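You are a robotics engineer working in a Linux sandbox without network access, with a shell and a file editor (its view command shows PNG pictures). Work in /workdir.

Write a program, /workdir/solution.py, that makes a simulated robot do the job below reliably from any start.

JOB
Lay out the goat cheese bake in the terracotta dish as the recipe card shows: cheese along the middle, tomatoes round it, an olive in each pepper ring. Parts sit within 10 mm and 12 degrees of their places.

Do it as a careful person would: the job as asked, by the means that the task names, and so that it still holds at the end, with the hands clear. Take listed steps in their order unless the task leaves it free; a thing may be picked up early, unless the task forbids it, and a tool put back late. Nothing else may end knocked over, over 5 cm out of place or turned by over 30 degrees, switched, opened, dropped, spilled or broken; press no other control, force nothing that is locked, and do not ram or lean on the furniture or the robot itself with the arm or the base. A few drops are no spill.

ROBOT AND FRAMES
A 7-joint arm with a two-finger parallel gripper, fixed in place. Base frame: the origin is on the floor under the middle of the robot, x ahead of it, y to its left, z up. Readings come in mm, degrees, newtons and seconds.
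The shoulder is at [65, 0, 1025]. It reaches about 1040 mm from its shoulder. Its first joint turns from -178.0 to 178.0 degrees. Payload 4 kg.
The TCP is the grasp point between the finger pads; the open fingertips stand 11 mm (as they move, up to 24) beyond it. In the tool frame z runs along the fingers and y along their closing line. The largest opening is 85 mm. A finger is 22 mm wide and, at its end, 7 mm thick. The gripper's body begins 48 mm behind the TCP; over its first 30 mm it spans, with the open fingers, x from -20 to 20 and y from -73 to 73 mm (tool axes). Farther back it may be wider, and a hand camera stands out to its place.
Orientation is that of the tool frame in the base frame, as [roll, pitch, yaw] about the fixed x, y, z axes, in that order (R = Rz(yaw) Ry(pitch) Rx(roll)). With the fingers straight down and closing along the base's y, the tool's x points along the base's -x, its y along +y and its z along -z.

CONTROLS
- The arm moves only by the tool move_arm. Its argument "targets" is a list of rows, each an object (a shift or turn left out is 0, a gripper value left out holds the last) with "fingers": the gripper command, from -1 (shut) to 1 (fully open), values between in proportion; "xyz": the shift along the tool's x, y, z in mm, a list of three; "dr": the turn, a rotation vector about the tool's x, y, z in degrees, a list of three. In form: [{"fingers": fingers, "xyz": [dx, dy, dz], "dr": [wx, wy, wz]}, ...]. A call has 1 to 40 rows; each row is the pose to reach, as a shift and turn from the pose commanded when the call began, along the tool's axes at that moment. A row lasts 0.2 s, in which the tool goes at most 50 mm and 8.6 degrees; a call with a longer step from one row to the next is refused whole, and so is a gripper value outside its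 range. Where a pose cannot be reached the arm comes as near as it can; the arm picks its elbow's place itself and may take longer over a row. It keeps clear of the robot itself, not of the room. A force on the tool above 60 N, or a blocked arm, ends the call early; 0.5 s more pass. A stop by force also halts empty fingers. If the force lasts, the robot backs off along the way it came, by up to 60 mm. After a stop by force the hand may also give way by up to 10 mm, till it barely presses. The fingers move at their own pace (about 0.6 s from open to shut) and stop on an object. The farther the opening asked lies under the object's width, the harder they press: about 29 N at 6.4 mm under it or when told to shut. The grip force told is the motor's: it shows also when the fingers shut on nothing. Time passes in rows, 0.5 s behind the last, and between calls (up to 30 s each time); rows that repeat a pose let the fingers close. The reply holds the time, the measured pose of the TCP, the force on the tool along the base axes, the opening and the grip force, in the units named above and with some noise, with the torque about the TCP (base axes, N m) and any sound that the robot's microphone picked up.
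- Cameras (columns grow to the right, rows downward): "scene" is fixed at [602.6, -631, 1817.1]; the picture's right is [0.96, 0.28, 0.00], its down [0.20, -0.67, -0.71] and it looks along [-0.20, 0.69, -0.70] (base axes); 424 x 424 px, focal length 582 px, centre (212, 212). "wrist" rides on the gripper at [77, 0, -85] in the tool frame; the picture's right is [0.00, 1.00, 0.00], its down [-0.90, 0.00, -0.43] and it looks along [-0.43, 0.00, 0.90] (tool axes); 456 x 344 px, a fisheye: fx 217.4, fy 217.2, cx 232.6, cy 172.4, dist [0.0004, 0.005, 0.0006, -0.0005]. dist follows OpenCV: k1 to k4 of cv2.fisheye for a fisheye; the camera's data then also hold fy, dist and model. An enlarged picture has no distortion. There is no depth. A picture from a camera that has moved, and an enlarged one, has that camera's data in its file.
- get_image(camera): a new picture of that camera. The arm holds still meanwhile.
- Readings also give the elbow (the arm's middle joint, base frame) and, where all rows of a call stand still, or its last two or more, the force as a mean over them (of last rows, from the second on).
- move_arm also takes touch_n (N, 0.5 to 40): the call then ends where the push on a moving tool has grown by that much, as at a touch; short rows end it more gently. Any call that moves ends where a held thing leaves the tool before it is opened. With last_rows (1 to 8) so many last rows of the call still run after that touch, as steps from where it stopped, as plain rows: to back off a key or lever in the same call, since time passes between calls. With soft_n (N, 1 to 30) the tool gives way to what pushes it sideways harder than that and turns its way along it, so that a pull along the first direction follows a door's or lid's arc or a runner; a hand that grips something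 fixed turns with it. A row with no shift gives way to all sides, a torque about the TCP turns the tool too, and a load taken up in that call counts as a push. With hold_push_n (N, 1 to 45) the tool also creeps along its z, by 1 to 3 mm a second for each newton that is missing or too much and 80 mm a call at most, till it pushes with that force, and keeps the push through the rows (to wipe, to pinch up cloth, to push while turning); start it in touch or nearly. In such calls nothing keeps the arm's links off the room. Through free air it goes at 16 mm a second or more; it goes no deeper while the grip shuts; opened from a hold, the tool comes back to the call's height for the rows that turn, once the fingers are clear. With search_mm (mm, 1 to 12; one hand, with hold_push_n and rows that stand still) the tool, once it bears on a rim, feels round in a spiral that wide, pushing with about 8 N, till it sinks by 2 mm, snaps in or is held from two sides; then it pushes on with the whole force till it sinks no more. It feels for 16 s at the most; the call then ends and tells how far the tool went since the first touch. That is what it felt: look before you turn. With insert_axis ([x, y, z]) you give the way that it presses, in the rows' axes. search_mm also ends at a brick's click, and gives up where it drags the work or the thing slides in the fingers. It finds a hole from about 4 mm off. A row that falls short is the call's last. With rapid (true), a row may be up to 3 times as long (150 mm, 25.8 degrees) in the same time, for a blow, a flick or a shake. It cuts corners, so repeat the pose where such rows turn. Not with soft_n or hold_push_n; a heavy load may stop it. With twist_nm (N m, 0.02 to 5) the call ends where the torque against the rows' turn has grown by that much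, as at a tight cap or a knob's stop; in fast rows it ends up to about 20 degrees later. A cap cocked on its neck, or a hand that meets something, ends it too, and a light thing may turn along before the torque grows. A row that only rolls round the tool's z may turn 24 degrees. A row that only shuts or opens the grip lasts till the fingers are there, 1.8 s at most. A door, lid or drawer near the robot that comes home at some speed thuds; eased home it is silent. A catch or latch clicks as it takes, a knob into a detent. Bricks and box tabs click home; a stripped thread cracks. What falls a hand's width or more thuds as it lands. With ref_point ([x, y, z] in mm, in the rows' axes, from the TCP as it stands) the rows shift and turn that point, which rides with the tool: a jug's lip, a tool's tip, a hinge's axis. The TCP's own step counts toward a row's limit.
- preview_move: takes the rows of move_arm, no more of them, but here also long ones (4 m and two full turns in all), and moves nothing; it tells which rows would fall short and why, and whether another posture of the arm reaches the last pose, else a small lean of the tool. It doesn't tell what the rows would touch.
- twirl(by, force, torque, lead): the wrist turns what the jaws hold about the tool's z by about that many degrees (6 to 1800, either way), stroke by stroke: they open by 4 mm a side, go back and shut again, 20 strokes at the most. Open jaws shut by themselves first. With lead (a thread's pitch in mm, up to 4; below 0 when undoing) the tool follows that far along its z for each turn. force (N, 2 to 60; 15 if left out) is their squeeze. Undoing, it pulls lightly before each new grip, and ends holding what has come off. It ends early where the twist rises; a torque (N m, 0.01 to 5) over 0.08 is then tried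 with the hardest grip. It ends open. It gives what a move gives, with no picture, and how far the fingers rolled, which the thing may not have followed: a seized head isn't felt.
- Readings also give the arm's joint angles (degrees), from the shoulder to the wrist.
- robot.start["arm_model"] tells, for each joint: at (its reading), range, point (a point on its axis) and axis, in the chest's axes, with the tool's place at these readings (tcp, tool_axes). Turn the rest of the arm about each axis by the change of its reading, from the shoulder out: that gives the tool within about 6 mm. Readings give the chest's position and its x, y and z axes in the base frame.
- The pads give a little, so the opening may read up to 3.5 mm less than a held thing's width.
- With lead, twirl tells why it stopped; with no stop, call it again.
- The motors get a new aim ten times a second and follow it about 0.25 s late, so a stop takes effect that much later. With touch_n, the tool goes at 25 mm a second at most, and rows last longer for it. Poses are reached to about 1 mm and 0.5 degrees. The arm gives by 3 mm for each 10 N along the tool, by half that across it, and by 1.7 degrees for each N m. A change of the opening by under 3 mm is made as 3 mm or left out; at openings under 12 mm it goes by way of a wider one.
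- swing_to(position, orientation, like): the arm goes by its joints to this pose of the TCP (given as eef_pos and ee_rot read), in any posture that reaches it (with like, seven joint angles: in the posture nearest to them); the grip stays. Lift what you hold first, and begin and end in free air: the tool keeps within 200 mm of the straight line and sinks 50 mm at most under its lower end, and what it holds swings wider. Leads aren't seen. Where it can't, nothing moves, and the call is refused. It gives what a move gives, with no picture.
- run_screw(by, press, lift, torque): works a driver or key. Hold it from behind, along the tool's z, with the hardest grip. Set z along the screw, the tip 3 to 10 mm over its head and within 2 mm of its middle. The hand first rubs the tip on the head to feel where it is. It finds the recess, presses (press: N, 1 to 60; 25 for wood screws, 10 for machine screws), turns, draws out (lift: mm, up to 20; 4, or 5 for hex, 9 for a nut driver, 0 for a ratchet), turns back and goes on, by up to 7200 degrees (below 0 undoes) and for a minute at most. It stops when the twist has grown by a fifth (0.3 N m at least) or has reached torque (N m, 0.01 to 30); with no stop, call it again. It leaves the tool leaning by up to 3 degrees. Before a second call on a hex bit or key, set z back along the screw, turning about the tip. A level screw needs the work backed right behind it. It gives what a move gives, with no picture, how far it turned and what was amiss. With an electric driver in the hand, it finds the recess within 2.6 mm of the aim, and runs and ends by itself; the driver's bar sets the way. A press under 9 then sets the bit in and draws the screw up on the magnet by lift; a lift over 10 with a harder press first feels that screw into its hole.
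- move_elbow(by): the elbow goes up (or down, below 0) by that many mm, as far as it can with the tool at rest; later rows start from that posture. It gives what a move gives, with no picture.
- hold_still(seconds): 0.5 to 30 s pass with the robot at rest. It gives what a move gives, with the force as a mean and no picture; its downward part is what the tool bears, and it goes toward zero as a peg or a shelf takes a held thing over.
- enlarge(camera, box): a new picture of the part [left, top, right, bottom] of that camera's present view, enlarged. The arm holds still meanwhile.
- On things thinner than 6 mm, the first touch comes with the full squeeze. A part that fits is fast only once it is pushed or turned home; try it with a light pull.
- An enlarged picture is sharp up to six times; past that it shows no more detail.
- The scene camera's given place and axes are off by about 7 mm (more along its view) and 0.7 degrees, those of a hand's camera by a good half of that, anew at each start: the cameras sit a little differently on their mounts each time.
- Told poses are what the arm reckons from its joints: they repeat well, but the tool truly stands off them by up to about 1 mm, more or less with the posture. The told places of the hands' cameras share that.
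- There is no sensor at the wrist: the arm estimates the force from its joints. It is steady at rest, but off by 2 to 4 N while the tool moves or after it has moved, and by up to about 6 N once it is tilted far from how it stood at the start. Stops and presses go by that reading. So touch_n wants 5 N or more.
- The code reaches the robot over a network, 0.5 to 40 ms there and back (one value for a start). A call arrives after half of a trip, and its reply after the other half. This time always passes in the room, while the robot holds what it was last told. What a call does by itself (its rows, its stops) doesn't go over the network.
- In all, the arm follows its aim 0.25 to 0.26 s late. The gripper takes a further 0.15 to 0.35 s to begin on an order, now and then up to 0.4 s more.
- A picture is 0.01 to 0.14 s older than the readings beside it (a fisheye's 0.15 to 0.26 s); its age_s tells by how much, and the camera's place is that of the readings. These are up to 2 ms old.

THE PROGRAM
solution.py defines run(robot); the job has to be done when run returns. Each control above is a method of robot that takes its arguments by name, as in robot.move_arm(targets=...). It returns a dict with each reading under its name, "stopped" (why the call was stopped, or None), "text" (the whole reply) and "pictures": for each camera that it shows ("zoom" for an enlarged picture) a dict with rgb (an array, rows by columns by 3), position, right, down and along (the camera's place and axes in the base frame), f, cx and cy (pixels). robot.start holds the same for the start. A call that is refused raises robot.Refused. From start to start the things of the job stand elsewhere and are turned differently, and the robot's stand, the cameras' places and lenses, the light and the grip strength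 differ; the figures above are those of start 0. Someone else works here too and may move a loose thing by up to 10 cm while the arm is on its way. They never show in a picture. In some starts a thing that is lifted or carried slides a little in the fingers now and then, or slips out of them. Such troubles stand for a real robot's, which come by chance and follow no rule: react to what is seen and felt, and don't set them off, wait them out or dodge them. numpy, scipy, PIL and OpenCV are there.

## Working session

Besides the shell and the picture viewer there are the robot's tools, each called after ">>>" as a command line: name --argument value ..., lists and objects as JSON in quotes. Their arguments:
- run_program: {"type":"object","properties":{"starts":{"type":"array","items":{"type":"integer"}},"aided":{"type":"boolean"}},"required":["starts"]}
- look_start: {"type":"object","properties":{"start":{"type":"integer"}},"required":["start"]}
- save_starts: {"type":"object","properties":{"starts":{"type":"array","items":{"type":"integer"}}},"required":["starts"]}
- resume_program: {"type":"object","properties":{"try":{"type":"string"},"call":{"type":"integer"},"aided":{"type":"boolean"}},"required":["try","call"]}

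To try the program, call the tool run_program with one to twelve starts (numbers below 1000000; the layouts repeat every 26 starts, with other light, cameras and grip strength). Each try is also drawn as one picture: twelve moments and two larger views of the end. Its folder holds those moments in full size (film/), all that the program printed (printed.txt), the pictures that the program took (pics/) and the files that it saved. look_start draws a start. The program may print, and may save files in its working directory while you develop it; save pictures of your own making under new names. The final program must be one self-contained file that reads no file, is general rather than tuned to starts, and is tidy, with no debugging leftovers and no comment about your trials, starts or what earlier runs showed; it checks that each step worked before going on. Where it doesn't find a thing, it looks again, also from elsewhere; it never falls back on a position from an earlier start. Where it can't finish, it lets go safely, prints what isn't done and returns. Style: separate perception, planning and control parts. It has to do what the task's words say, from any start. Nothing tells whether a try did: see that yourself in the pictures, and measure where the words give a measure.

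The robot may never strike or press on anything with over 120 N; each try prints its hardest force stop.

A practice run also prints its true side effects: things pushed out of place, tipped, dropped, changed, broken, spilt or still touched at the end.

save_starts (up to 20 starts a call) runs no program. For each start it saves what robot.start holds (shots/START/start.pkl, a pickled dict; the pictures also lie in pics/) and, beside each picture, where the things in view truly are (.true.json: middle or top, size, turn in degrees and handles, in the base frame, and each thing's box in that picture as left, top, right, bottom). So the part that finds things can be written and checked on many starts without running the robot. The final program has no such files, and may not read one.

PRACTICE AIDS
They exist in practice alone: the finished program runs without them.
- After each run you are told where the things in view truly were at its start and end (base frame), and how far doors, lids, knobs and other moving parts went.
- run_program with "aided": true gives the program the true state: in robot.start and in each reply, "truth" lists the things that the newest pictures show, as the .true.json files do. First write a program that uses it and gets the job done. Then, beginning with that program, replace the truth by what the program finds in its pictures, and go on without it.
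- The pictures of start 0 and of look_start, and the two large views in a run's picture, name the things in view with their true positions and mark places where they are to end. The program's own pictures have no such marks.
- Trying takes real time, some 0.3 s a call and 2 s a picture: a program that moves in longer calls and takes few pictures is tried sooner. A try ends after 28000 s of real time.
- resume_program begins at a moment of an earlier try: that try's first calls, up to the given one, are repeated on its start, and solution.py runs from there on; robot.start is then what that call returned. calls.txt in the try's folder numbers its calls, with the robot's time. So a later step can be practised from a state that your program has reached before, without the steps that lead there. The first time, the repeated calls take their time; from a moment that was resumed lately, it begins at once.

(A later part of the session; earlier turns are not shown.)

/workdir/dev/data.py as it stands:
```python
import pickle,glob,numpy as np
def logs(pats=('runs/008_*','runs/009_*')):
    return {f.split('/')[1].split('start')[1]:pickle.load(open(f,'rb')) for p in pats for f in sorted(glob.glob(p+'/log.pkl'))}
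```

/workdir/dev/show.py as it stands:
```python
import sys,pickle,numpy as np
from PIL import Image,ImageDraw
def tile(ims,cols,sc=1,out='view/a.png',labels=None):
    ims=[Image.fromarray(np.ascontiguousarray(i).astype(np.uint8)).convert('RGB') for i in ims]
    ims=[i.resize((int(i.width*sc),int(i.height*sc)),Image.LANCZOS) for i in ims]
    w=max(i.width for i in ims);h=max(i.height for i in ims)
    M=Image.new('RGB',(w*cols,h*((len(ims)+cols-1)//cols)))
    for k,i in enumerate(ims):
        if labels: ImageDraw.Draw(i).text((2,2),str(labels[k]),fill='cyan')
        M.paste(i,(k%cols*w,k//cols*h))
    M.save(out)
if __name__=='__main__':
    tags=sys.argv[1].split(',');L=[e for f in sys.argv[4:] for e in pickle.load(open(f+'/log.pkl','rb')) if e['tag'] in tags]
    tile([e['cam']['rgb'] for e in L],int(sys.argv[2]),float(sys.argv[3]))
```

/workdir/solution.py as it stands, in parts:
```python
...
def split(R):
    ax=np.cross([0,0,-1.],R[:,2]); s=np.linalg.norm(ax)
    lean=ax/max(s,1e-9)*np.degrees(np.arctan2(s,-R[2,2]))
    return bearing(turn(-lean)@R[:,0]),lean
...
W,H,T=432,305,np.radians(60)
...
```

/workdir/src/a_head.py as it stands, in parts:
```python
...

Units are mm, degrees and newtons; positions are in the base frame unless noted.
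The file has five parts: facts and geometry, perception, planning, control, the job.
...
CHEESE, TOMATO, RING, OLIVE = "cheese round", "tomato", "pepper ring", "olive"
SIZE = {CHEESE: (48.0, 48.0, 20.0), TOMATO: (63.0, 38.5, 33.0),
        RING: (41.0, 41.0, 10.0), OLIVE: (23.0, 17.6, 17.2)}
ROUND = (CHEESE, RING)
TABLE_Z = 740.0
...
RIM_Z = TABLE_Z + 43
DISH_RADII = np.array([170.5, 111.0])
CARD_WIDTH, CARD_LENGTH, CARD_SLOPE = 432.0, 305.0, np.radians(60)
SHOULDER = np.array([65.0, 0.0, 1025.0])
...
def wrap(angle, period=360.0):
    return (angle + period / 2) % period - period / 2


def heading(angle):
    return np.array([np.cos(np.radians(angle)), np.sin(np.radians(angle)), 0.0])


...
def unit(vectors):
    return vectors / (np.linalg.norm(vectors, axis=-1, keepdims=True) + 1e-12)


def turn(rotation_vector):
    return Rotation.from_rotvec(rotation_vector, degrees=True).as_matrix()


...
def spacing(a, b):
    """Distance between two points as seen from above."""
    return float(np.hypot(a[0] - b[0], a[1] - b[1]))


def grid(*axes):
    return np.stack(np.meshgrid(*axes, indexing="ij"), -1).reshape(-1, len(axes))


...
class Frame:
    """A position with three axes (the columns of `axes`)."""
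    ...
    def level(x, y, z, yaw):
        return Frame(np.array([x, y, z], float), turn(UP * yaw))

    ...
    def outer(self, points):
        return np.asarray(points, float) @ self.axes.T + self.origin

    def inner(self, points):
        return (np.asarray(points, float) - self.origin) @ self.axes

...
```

View /workdir/view/a.png

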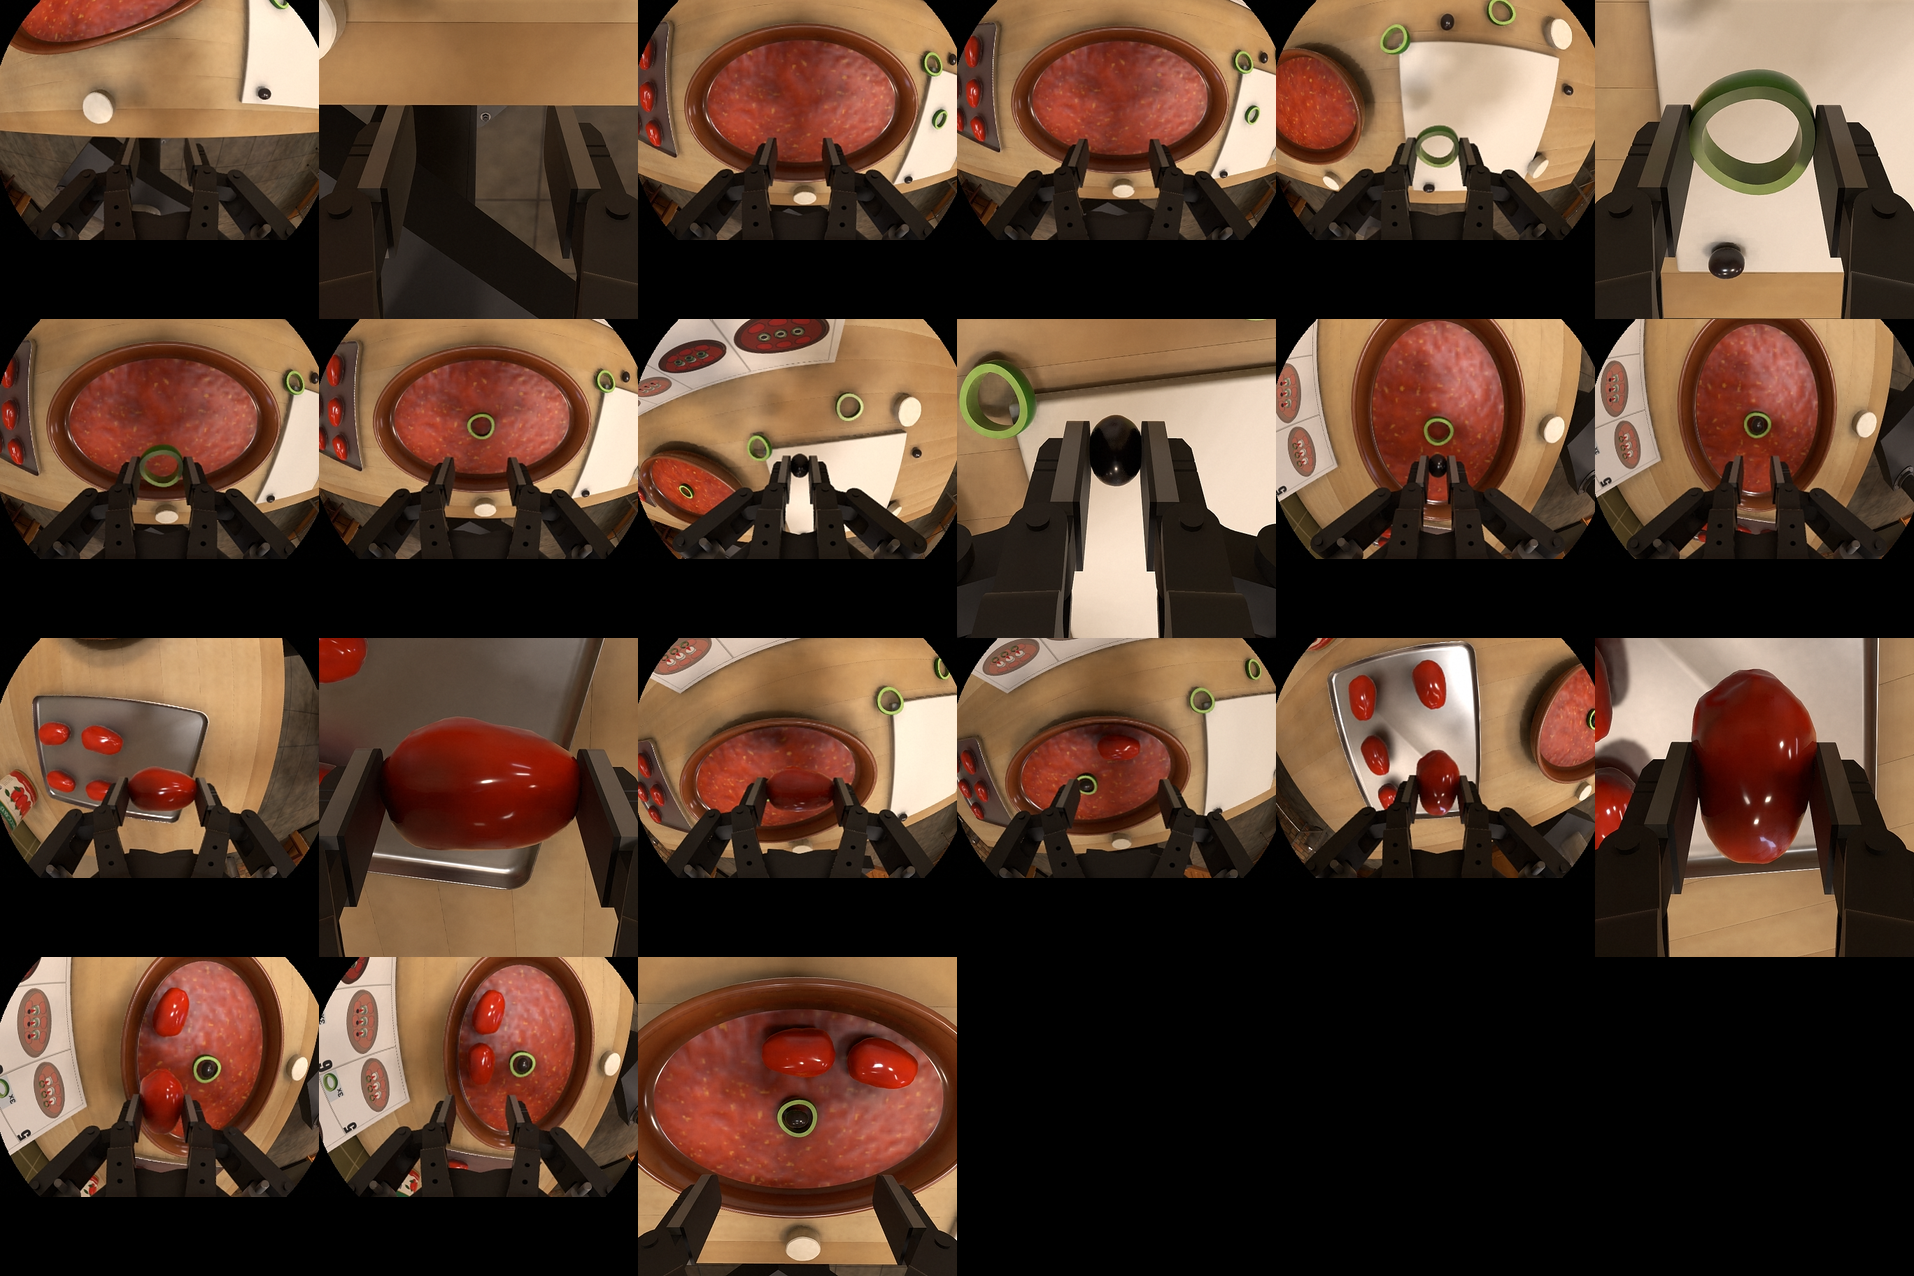

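```bash
cd /workdir && python3 - <<'EOF'
import re
s=open('src/a_head.py').read()
s=s.rstrip('\n')+'''


@dataclass(frozen=True, eq=False)
class Part:
    """A piece of food. Its frame lies in its middle, x towards a tomato's wide end."""
    kind: str
    frame: Frame
    score: float = 0.0

    @property
    def centre(self):
        return self.frame.origin

    @property
    def foot(self):
        """The height of its lowest point."""
        half, rise = np.array(SIZE[self.kind]) / 2, self.frame.axes[2]
        if self.kind in ROUND:
            return self.centre[2] - half[0] * np.hypot(*rise[:2]) - half[2] * abs(rise[2])
        return self.centre[2] - np.linalg.norm(half * rise)


def fingertip(opening):
    """How far the fingertips stand beyond the TCP."""
    return np.sqrt(57.1 ** 2 - (opening / 2 - 4.9) ** 2) - 32.5


def finger_thickness(behind_tip):
    return np.interp(behind_tip, [17, 20, 35, 50], [7, 13, 20, 32])


def card_distance(card, points):
    """Distance to the recipe card and its stand. The card's frame lies in the middle of
    its foot, x pointing to its back."""
    back, across, up = np.moveaxis(card.inner(points), -1, 0)
    return np.maximum.reduce([np.abs(across) - CARD_WIDTH / 2,
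                              up * np.cos(CARD_SLOPE) - back * np.sin(CARD_SLOPE),
                              up - CARD_LENGTH * np.sin(CARD_SLOPE)])


def rim_distance(dish, points):
    """Distance from the dish's outline as seen from above, below 0 inside."""
    scaled = dish.inner(points)[..., :2] / DISH_RADII + 1e-9
    size = np.linalg.norm(scaled, axis=-1)
    return (size - 1) * size / np.linalg.norm(scaled / DISH_RADII, axis=-1)


'''
open('src/a_head.py','w').write(s)
EOF
cat > src/b_perception.py <<'EOF'
# ======================================================================================
# Perception: pictures
# ======================================================================================

@dataclass(frozen=True, eq=False)
class View:
    """A picture with the camera's frame and, for the wrist camera, the hand in front of it.

    Its tones are logarithmic, so that shade and exposure hardly change the first two:
    redness (R over G), yellowness (G over B) and lightness (G).
    """
    picture: dict
    tones: np.ndarray
    eye: Frame
    tool: Frame = None
    opening: float = 0.0

    @staticmethod
    def of(picture, tool=None, opening=0.0):
        red, green, blue = cv2.split(np.log(picture["rgb"].astype(np.float32) + 8))
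        axes = np.column_stack([picture["right"], picture["down"], picture["along"]])
        return View(picture, cv2.merge([red - green, green - blue, green]),
                    Frame(np.array(picture["position"], float), axes), tool, opening)

    def remounted(self, mount):
        return replace(self, eye=self.eye @ mount)

    def project(self, points):
        lens, local = self.picture, self.eye.inner(points)
        aside = np.linalg.norm(local[..., :2], axis=-1, keepdims=True) + 1e-9
        angle = np.arctan2(aside, local[..., 2:])
        if lens.get("model") == "fisheye":
            radius = angle * np.polyval([*lens["dist"][::-1], 1], angle ** 2)
        else:
            radius = np.tan(np.minimum(angle, 1.5))
        focal = [lens["f"], lens.get("fy", lens["f"])]
        return local[..., :2] / aside * radius * focal + [lens["cx"], lens["cy"]]

    def pixels_per_mm(self, point):
        return self.picture["f"] / np.linalg.norm(point - self.eye.origin)

    def shows(self, points):
        """Whether these points are in the picture and not behind the hand."""
        pixels = self.project(points)
        shown = np.all((pixels > 3) & (pixels < np.array(self.tones.shape[1::-1]) - 4), -1)
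        if self.tool is None:
            return shown
        shown &= unit(self.eye.inner(points))[..., 2] > 0.55
        eye = self.tool.inner(self.eye.origin)
        ray = self.tool.inner(points) - eye
        for face in (12, 0, -12):
            share = (face - eye[0]) / np.minimum(ray[..., 0], -1e-6)
            aside = np.abs(eye[1] + share * ray[..., 1]) - self.opening / 2
            behind = fingertip(self.opening) - eye[2] - share * ray[..., 2]
            on_finger = (behind > -3) & (aside > -2) & (aside < finger_thickness(behind + 6) + 6)
            shown &= ~((share < 1) & (on_finger | (behind > 48)))
        return shown


def sample(image, pixels):
    """The image's values at these pixels, given as an array of any shape by 2."""
    flat = pixels.reshape(-1, 2).astype(np.float32)
    rows = np.resize(flat, (len(flat) // 1024 + 1, 1024, 2))
    values = cv2.remap(image, rows, None, cv2.INTER_LINEAR, borderMode=cv2.BORDER_REPLICATE)
    values = values.reshape(-1, *image.shape[2:])[:len(flat)]
    return values.reshape(pixels.shape[:-1] + image.shape[2:])


def ramp(values, low, high):
    return np.clip((values - low) / (high - low), 0, 1).astype(np.float32)


def slopes(image, blur):
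    """The image's gradient as complex numbers."""
    smooth = cv2.GaussianBlur(image, (0, 0), blur)
    return (cv2.Sobel(smooth, -1, 1, 0) + 1j * cv2.Sobel(smooth, -1, 0, 1)) / 8


# ======================================================================================
# Perception: finding things roughly
# ======================================================================================

def find_card(view):
    """The frame of the recipe card, a white sloping rectangle, or None."""
    white = view.picture["rgb"].min(2).astype(np.float32)
    white = np.minimum(white / np.percentile(white, 97), 1)

    def border(poses, inset):
        across = np.linspace(-1, 1, 9) * (CARD_WIDTH / 2 - 20)
        along = np.linspace(20, CARD_LENGTH - 20, 7)
        u, v = np.r_[grid(across, [inset, CARD_LENGTH - inset]),
                     grid(np.array([-1, 1]) * (CARD_WIDTH / 2 - inset), along)].T
        flat = poses[:, :1] + 1j * poses[:, 1:2] + np.exp(1j * np.radians(poses[:, 2:])) * (
            v * np.cos(CARD_SLOPE) + 1j * u)
        height = np.broadcast_to(TABLE_Z + 3 + v * np.sin(CARD_SLOPE), flat.shape)
        return np.stack([flat.real, flat.imag, height], -1)

    def best(poses, image, inset):
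        inside, outside = (border(poses, side * inset) for side in (1, -1))
        step = sample(image, view.project(inside)) - sample(image, view.project(outside))
        scores = (np.clip(step, -0.35, 0.35) * (view.shows(inside) & view.shows(outside))).mean(1)
        return poses[scores.argmax()], scores.max()

    poses = np.array([[*(SHOULDER + radius * heading(side))[:2], side + skew]
                      for radius in range(450, 1000, 20)
                      for side in np.arange(-105, 105, np.degrees(20 / radius))
                      for skew in range(-35, 36, 5)])
    blank = cv2.GaussianBlur(cv2.morphologyEx(white, cv2.MORPH_CLOSE, np.ones((7, 7))), (0, 0), 2)
    pose, score = best(poses, blank, 18)
    for inset, step in ((10, 4), (5, 1.5)):
        nearby = grid(*[np.arange(-6, 7)] * 3) * [step, step, step / 4]
        pose, score = best(pose + nearby, white, inset)
    return Frame.level(pose[0], pose[1], TABLE_Z + 3, pose[2]) if score > 0.1 else None


def wood_tone(view, card):
    """The table's colour, taken in front of the card. Other colours are judged against it."""
    points = card.outer(grid(np.arange(-120, -10, 5), np.arange(-450, 450, 5), [0]))
    tones = sample(view.tones, view.project(points[view.shows(points)]))
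    return (np.median(tones, 0) * [1, 1, 0]).astype(np.float32)


@dataclass(frozen=True, eq=False)
class TopView:
    """A square of the table, redrawn from one picture as if seen from straight above."""
    CELL = 2.0
    points: np.ndarray
    tones: np.ndarray
    shown: np.ndarray

    @staticmethod
    def of(view, centre, reach, height, card, wood):
        steps = np.arange(-reach, reach + 1, TopView.CELL)
        x, y = np.meshgrid(centre[0] + steps, centre[1] + steps)
        points = np.stack([x, y, np.full_like(x, height)], -1)
        shown = view.shows(points)
        for share in (0, 0.15, 0.3, 0.45):
            shown &= card_distance(card, points + share * (view.eye.origin - points)) > 8
        blur = max(0.3, 0.5 * TopView.CELL * view.pixels_per_mm(centre))
        tones = sample(cv2.GaussianBlur(view.tones, (0, 0), blur), view.project(points))
        return TopView(points, tones - wood, shown)

    @staticmethod
    def band(inner, outer):
        reach = int(outer / TopView.CELL)
        y, x = np.mgrid[-reach:reach + 1, -reach:reach + 1] * TopView.CELL
        return (np.hypot(x, y) >= inner) & (np.hypot(x, y) <= outer), x + 1j * y

    def mean(self, image, inner, outer):
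        """The image's mean between two distances from each cell."""
        band, _ = self.band(inner, outer)
        return cv2.filter2D(image.astype(np.float32), -1, band / band.sum())

    def morph(self, image, operation, radius):
        return cv2.morphologyEx(image.astype(np.float32), operation,
                                self.band(0, radius)[0].astype(np.uint8))

    @property
    def whiteness(self):
        red, yellow, light = cv2.split(self.tones)
        return ramp(-red - yellow, 0.06, 0.18) * ramp(red - yellow, -0.2, -0.1) * ramp(light, 4.2, 4.5)

    def roundness(self, radius):
        """How well the edges round each cell follow a circle of this radius."""
        square = (slopes(self.tones, 0.7) ** 2).sum(-1)
        edges = square / (np.abs(square) + 0.012 ** 2) * self.shown
        band, offset = self.band(radius - 2.5, radius + 2.5)
        circle = band * np.exp(2j * np.angle(offset)) / band.sum()
        return cv2.filter2D(edges.real, -1, circle.real) + cv2.filter2D(edges.imag, -1, circle.imag)

    def likeness(self, kind):
        """How much each cell looks like the middle of such a part, up to about 1."""
        red, yellow, light = cv2.split(self.tones)
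        if kind == CHEESE:
            return self.roundness(24) * ramp(self.mean(self.whiteness, 0, 19), 0.1, 0.5)
        if kind == RING:
            green = ramp(yellow - red, 0.08, 0.22) * ramp(light, 3.0, 3.5) * self.shown
            return 1.5 * (self.mean(green, 13, 22) - self.mean(green, 27, 33)
                          - 0.5 * self.mean(green, 0, 6))
        if kind == TOMATO:
            return self.mean(ramp(red, 0.2, 1.0), 0, 17) - self.mean(ramp(red, 0.2, 1.0), 36, 42)
        dark = ramp(self.morph(light, cv2.MORPH_BLACKHAT, 16), 0.2, 0.8) * ramp(-red, -0.25, -0.1)
        return ((self.mean(dark, 0, 8) - self.mean(dark, 14, 19))
                * ramp(self.mean(light, 16, 26), 4.0, 4.4))

    def largest(self, mask, radius):
        """The outline of the largest patch of the mask, without parts thinner than 2 radii."""
        solid = self.morph(ndimage.binary_fill_holes(mask & self.shown), cv2.MORPH_OPEN, radius)
        contours, _ = cv2.findContours(solid.astype(np.uint8), cv2.RETR_EXTERNAL, cv2.CHAIN_APPROX_NONE)
        if not contours:
            return None
        cells = max(contours, key=cv2.contourArea)[:, 0]
        return self.points[cells[:, 1], cells[:, 0], :2].astype(np.float32)


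def find_parts(views, kind, centre, reach, card, wood):
    """Likely places of such parts round a centre, the likeliest first."""
    height = TABLE_Z + 6 + SIZE[kind][2] * (0.9 if kind == CHEESE else 0.5)
    total = weights = 0
    for view in views:
        top = TopView.of(view, centre, reach, height, card, wood)
        steepness = unit(view.eye.origin - top.points)[..., 2]
        weight = ramp(top.mean(top.shown, 0, SIZE[kind][0] / 2), 0.7, 1) * steepness ** 6
        total = total + weight * top.morph(top.likeness(kind), cv2.MORPH_DILATE, 4)
        weights = weights + weight
    scores = cv2.GaussianBlur(total / (weights + 0.05), (0, 0), 1.5)
    peaks = (scores == ndimage.maximum_filter(scores, 15)) & (scores > 0.2)
    parts = [Part(kind, Frame.level(*point[:2], TABLE_Z + 6 + SIZE[kind][2] / 2, 0), score)
             for point, score in zip(top.points[peaks], scores[peaks])]
    return sorted(parts, key=lambda part: -part.score)


def find_dish(view, centre, card, wood):
    """The frame of the dish, the largest red patch, or None. It lies on the table."""
    top = TopView.of(view, centre, 400, RIM_Z, card, wood)
    outline = top.largest(top.tones[..., 0] - 0.5 * top.tones[..., 1] > 0.16, 40)
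    if outline is None:
        return None
    (x, y), (width, length), angle = cv2.fitEllipse(cv2.convexHull(outline))
    if np.abs(np.array([length, width]) / 2 - DISH_RADII).max() > 30:
        return None
    return Frame.level(x, y, TABLE_Z, angle + 90)


EOF
cat > dev/build.py <<'EOF'
import glob,sys
def source(): return ''.join(open(f).read() for f in sorted(glob.glob('/workdir/src/*.py'))).rstrip('\n')+'\n'
if __name__=='__main__':
    s=source()
    for f in sys.argv[1:]: s+='\n\n'+open(f).read()
    open('/workdir/solution.py','w').write(s)
EOF
cat > dev/S.py <<'EOF'
import sys;sys.path.insert(0,'/workdir/dev')
import build,types,pickle,time
open('/workdir/dev/sol.py','w').write(build.source())
from sol import *
import sol
from data import logs
from show import tile
KIND={'goat cheese round':CHEESE,'plum tomato':TOMATO,'pepper ring':RING,'black olive':OLIVE}
def view(e):
    return View.of(e['cam'],Frame(np.array(e['p'],float),Rotation.from_euler('xyz',e['rot'],degrees=True).as_matrix()),e['op'])
def cardof(L):
    c=L[0]['card'];return Frame.level(c[0],c[1],743,np.degrees(c[2]))
def mount(x): return Frame(np.array(x[:3]),turn(x[3:6]))
EOF
cat > dev/t_find.py <<'EOF'
from S import *
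cal=pickle.load(open('dev/cal.pkl','rb'))
for s,L in logs().items():
    V=[view(e).remounted(mount(cal[s])) for e in L if e['tag']=='survey'];card=cardof(L);wood=wood_tone(V[1],card);T=L[0]['truth']
    t0=time.time();d=find_dish(V[1],card.outer([-230,0,0]),card,wood)
    print(s,wood.round(2),'dish',(d.origin-T[0]['centre'])[:2].round(),round(wrap(d.yaw-T[0]['yaw'],180),1))
    for k in SIZE:
        P=find_parts(V,k,d.origin,700,card,wood);tr=np.array([t['centre'] for t in T if KIND.get(t['name'])==k])
        P=[p for p in P if rim_distance(d,p.centre)>5]
        e=[min(spacing(p.centre,q) for q in tr) for p in P]
        print('   %-13s'%k,'%d/%d'%(sum(x<15 for x in e),len(tr)),' '.join('%.2f(%d)'%(p.score,x) if x<15 else '[%.2f]'%p.score for p,x in zip(P,e)))
    print('  %.1fs'%(time.time()-t0))
EOF
python3 dev/t_find.py
```

```text
12 [0.24 0.42 0.  ] dish [2. 2.] -0.4
   cheese round  3/3 0.87(6) 0.78(7) 0.74(0) [0.67] [0.51] [0.37] [0.35] [0.33] [0.32] [0.32] [0.31] [0.31] [0.30] [0.30] [0.29] [0.28] [0.28] [0.28] [0.28] [0.27] [0.27] [0.26] [0.26] [0.25] [0.25] [0.25] [0.24] [0.24] [0.24] [0.24] [0.23] [0.23] [0.23] [0.23] [0.22] [0.22] [0.22] [0.22] [0.21] [0.21] [0.21] [0.21] [0.20] [0.20] [0.20]
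   tomato        6/6 0.66(7) [0.59] 0.59(5) 0.58(6) 0.57(5) 0.57(6) 0.55(8)
   pepper ring   3/3 1.33(4) 1.00(6) 0.97(2) [0.22]
   olive         3/3 0.92(4) 0.74(10) 0.69(9) [0.57] [0.53] [0.46] [0.40] [0.39] [0.36] [0.35] [0.34] [0.33] [0.33] [0.33] [0.27] [0.26] [0.26] [0.26] [0.25] [0.25] [0.23] [0.22]
  6.2s
18 [0.17 0.34 0.  ] dish [-0.  2.] 0.7
   cheese round  3/3 0.92(4) 0.85(5) 0.84(4) [0.31] [0.31] [0.30] [0.30] [0.30] [0.30] [0.29] [0.29] [0.28] [0.27] [0.27] [0.27] [0.27] [0.27] [0.27] [0.27] [0.27] [0.26] [0.26] [0.26] [0.26] [0.25] [0.25] [0.25] [0.25] [0.24] [0.24] [0.24] [0.24] [0.23] [0.23] [0.23] [0.23] [0.23] [0.22] [0.22] [0.22] [0.22] [0.21] [0.21] [0.21] [0.21] [0.21] [0.20] [0.20] [0.20] [0.20] [0.20]
   tomato        6/6 0.81(4) 0.81(5) 0.71(7) 0.70(9) 0.68(6) 0.67(8)
   pepper ring   3/3 1.24(5) 1.10(6) 0.95(3)
   olive         3/3 0.92(2) 0.73(2) 0.73(2) [0.54] [0.41] [0.40] [0.33] [0.33] [0.24]
  5.5s
19 [0.22 0.46 0.  ] dish [-2.  5.] -0.3
   cheese round  3/3 0.87(7) 0.67(6) 0.64(4) [0.37] [0.36] [0.34] [0.32] [0.31] [0.31] [0.31] [0.31] [0.30] [0.30] [0.30] [0.29] [0.29] [0.29] [0.28] [0.27] [0.27] [0.26] [0.26] [0.26] [0.25] [0.25] [0.25] [0.25] [0.25] [0.25] [0.25] [0.24] [0.24] [0.24] [0.24] [0.24] [0.24] [0.23] [0.23] [0.23] [0.23] [0.23] [0.23] [0.22] [0.22] [0.22] [0.22] [0.22] [0.22] [0.22] [0.22] [0.22] [0.21] [0.21] [0.21] [0.21] [0.21] [0.21] [0.21] [0.20] [0.20] [0.20] [0.20]
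   tomato        6/6 0.84(9) 0.83(11) 0.83(8) 0.80(9) 0.76(10) 0.71(11)
   pepper ring   3/3 1.25(2) 1.15(3) 0.87(6)
   olive         3/3 0.73(0) 0.70(14) 0.68(12) [0.60] [0.60] [0.51] [0.43] [0.36] [0.35] [0.34] [0.28] [0.28] [0.27] [0.26] [0.25] [0.23] [0.21] [0.21] [0.21] [0.20] [0.20]
  5.7s
9 [0.22 0.38 0.  ] dish [1. 3.] -1.2
   cheese round  3/3 0.89(2) 0.80(4) 0.78(3) [0.38] [0.33] [0.33] [0.33] [0.32] [0.31] [0.29] [0.29] [0.28] [0.28] [0.27] [0.26] [0.26] [0.26] [0.25] [0.25] [0.25] [0.24] [0.24] [0.24] [0.23] [0.23] [0.23] [0.23] [0.23] [0.23] [0.23] [0.22] [0.22] [0.21] [0.21] [0.21] [0.20] [0.20]
   tomato        6/6 0.85(8) 0.84(7) 0.80(9) 0.69(10) [0.60] 0.58(10) 0.53(10) [0.24]
   pepper ring   3/3 1.25(0) 0.95(4) 0.95(3)
   olive         3/3 0.93(2) 0.77(5) 0.76(5) [0.53] [0.52] [0.51] [0.42] [0.40] [0.39] [0.35] [0.34] [0.33] [0.27] [0.27] [0.26] [0.25] [0.25] [0.24] [0.23] [0.23] [0.22] [0.21] [0.21] [0.21] [0.20]
  6.8s
10 [0.14 0.37 0.  ] dish [0. 2.] 0.8
   cheese round  3/3 0.92(2) 0.86(5) [0.71] 0.62(0) [0.53] [0.40] [0.33] [0.31] [0.30] [0.29] [0.28] [0.28] [0.28] [0.27] [0.26] [0.26] [0.25] [0.25] [0.25] [0.24] [0.24] [0.23] [0.23] [0.23] [0.23] [0.23] [0.23] [0.23] [0.22] [0.22] [0.21] [0.21] [0.20] [0.20]
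   tomato        6/6 0.65(7) 0.61(4) 0.59(9) [0.54] 0.53(8) 0.50(4) 0.39(9)
   pepper ring   3/3 0.97(2) 0.77(7) 0.49(2) [0.23]
   olive         3/3 0.91(3) 0.71(4) 0.64(10) [0.51] [0.46] [0.31] [0.26]
  7.1s
14 [0.22 0.33 0.  ] dish [3. 1.] 0.3
   cheese round  3/3 0.91(2) 0.83(4) 0.80(4) [0.72] [0.38] [0.32] [0.32] [0.30] [0.29] [0.29] [0.27] [0.27] [0.26] [0.25] [0.25] [0.24] [0.24] [0.24] [0.24] [0.23] [0.22] [0.22] [0.21] [0.21] [0.21] [0.20] [0.20]
   tomato        6/6 0.84(7) 0.82(7) 0.81(10) 0.81(7) 0.80(8) 0.79(9)
   pepper ring   3/3 1.30(2) 1.19(2) 0.70(3)
   olive         3/3 0.90(4) 0.81(7) 0.74(9) [0.60] [0.49] [0.41] [0.38] [0.38] [0.35] [0.31] [0.27] [0.26] [0.25] [0.23] [0.23] [0.20]
  6.6s
17 [0.25 0.46 0.  ] dish [3. 1.] 1.2
   cheese round  3/3 0.82(5) 0.67(4) 0.62(4) [0.45] [0.41] [0.31] [0.30] [0.30] [0.30] [0.30] [0.29] [0.29] [0.29] [0.29] [0.28] [0.28] [0.28] [0.28] [0.28] [0.28] [0.27] [0.25] [0.25] [0.25] [0.25] [0.24] [0.24] [0.24] [0.24] [0.24] [0.24] [0.23] [0.22] [0.22] [0.22] [0.22] [0.22] [0.22] [0.21] [0.21] [0.21] [0.21] [0.21] [0.21] [0.21] [0.21] [0.21] [0.21] [0.20] [0.20] [0.20]
   tomato        6/6 0.83(5) 0.80(5) 0.79(6) 0.73(4) 0.66(7) 0.61(7) [0.43]
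   pepper ring   3/3 1.26(8) 1.11(6) 0.80(9)
   olive         3/3 0.86(4) 0.72(1) 0.69(8) [0.56] [0.56] [0.43] [0.41] [0.39] [0.38] [0.36] [0.36] [0.34] [0.33] [0.33] [0.32] [0.28] [0.25] [0.24] [0.23] [0.23] [0.22] [0.22] [0.22] [0.22] [0.21] [0.21] [0.20]
  5.4s
20 [0.2  0.34 0.  ] dish [1. 3.] -0.3
   cheese round  3/3 0.87(5) 0.87(6) [0.76] 0.63(3) [0.38] [0.36] [0.32] [0.31] [0.30] [0.29] [0.28] [0.26] [0.26] [0.26] [0.25] [0.25] [0.24] [0.24] [0.24] [0.24] [0.24] [0.24] [0.23] [0.22] [0.22] [0.22] [0.21] [0.21] [0.21] [0.21] [0.20]
   tomato        6/6 0.67(9) 0.61(9) 0.56(6) 0.53(9) 0.50(11) 0.48(10) [0.21]
   pepper ring   3/3 1.15(8) 1.09(4) 0.87(4) [0.29]
   olive         3/3 0.91(3) 0.81(8) 0.68(2) [0.53] [0.39] [0.38] [0.21]
  5.6s
22 [0.22 0.36 0.  ] dish [3. 3.] 0.8
   cheese round  3/3 0.88(4) 0.67(2) 0.60(2) [0.32] [0.32] [0.32] [0.30] [0.29] [0.28] [0.28] [0.27] [0.27] [0.27] [0.26] [0.26] [0.26] [0.26] [0.26] [0.26] [0.25] [0.25] [0.25] [0.25] [0.23] [0.23] [0.23] [0.23] [0.22] [0.22] [0.22] [0.21] [0.21] [0.21] [0.20] [0.20] [0.20] [0.20] [0.20]
   tomato        6/6 0.84(8) 0.83(7) 0.78(7) 0.76(6) 0.76(7) 0.69(8) [0.60]
   pepper ring   3/3 1.28(1) 1.23(1) 1.16(5) [0.27]
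   olive         3/3 0.91(3) 0.83(5) 0.71(7) [0.59] [0.56] [0.54] [0.52] [0.44] [0.40] [0.39] [0.36] [0.36] [0.31] [0.27] [0.26] [0.26] [0.26] [0.25] [0.23] [0.23] [0.22] [0.22] [0.21] [0.20] [0.20]
  5.6s
25 [0.33 0.49 0.  ] dish [2. 3.] 0.2
   cheese round  3/3 0.90(5) 0.86(5) 0.85(5) [0.72] [0.62] [0.36] [0.34] [0.33] [0.33] [0.31] [0.30] [0.29] [0.29] [0.28] [0.28] [0.28] [0.28] [0.27] [0.26] [0.26] [0.26] [0.25] [0.25] [0.25] [0.24] [0.24] [0.24] [0.23] [0.23] [0.22] [0.22] [0.22] [0.22] [0.22] [0.22] [0.22] [0.21] [0.21] [0.21] [0.21] [0.21] [0.21] [0.21] [0.21] [0.21] [0.20] [0.20] [0.20]
   tomato        6/6 [0.55] 0.53(7) 0.51(5) 0.48(8) 0.45(5) 0.39(4) 0.38(5)
   pepper ring   3/3 1.11(4) 0.82(1) 0.34(3) [0.22] [0.22] [0.21]
   olive         3/3 0.72(6) 0.70(1) 0.66(5) [0.49] [0.43] [0.36] [0.33] [0.31] [0.30] [0.28] [0.22]
  5.5s
4 [0.25 0.41 0.  ] dish [-0.  2.] 0.8
   cheese round  3/3 0.87(5) [0.81] 0.81(1) [0.75] 0.74(3) [0.64] [0.34] [0.32] [0.32] [0.32] [0.31] [0.31] [0.30] [0.29] [0.28] [0.28] [0.27] [0.27] [0.27] [0.27] [0.26] [0.26] [0.24] [0.24] [0.24] [0.23] [0.23] [0.23] [0.22] [0.22] [0.22] [0.22] [0.21] [0.21] [0.21] [0.21] [0.21] [0.21] [0.20] [0.20] [0.20] [0.20]
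   tomato        6/6 0.83(4) 0.81(5) 0.80(5) 0.80(6) 0.79(7) 0.79(5) [0.23]
   pepper ring   3/3 1.01(4) 0.82(3) 0.38(3)
   olive         3/3 0.92(2) 0.78(7) 0.78(4) [0.58] [0.34] [0.30] [0.27] [0.27] [0.25] [0.24] [0.21]
  5.9s
5 [0.22 0.42 0.  ] dish [2. 2.] 0.2
   cheese round  3/3 0.91(5) 0.82(2) 0.61(3) [0.43] [0.33] [0.33] [0.29] [0.29] [0.29] [0.28] [0.28] [0.27] [0.26] [0.25] [0.25] [0.25] [0.24] [0.23] [0.22] [0.22] [0.21] [0.21] [0.21] [0.20] [0.20] [0.20]
   tomato        6/6 0.85(6) 0.82(8) 0.81(8) 0.81(6) 0.80(9) 0.79(8) [0.58]
   pepper ring   3/3 1.33(3) 1.33(0) 1.21(4) [0.26] [0.25] [0.23]
   olive         3/3 0.93(4) 0.90(3) 0.80(2) [0.51] [0.48] [0.46] [0.45] [0.39] [0.37] [0.30] [0.27] [0.25] [0.25] [0.23] [0.23] [0.22] [0.21] [0.20] [0.20]
  5.6s
```

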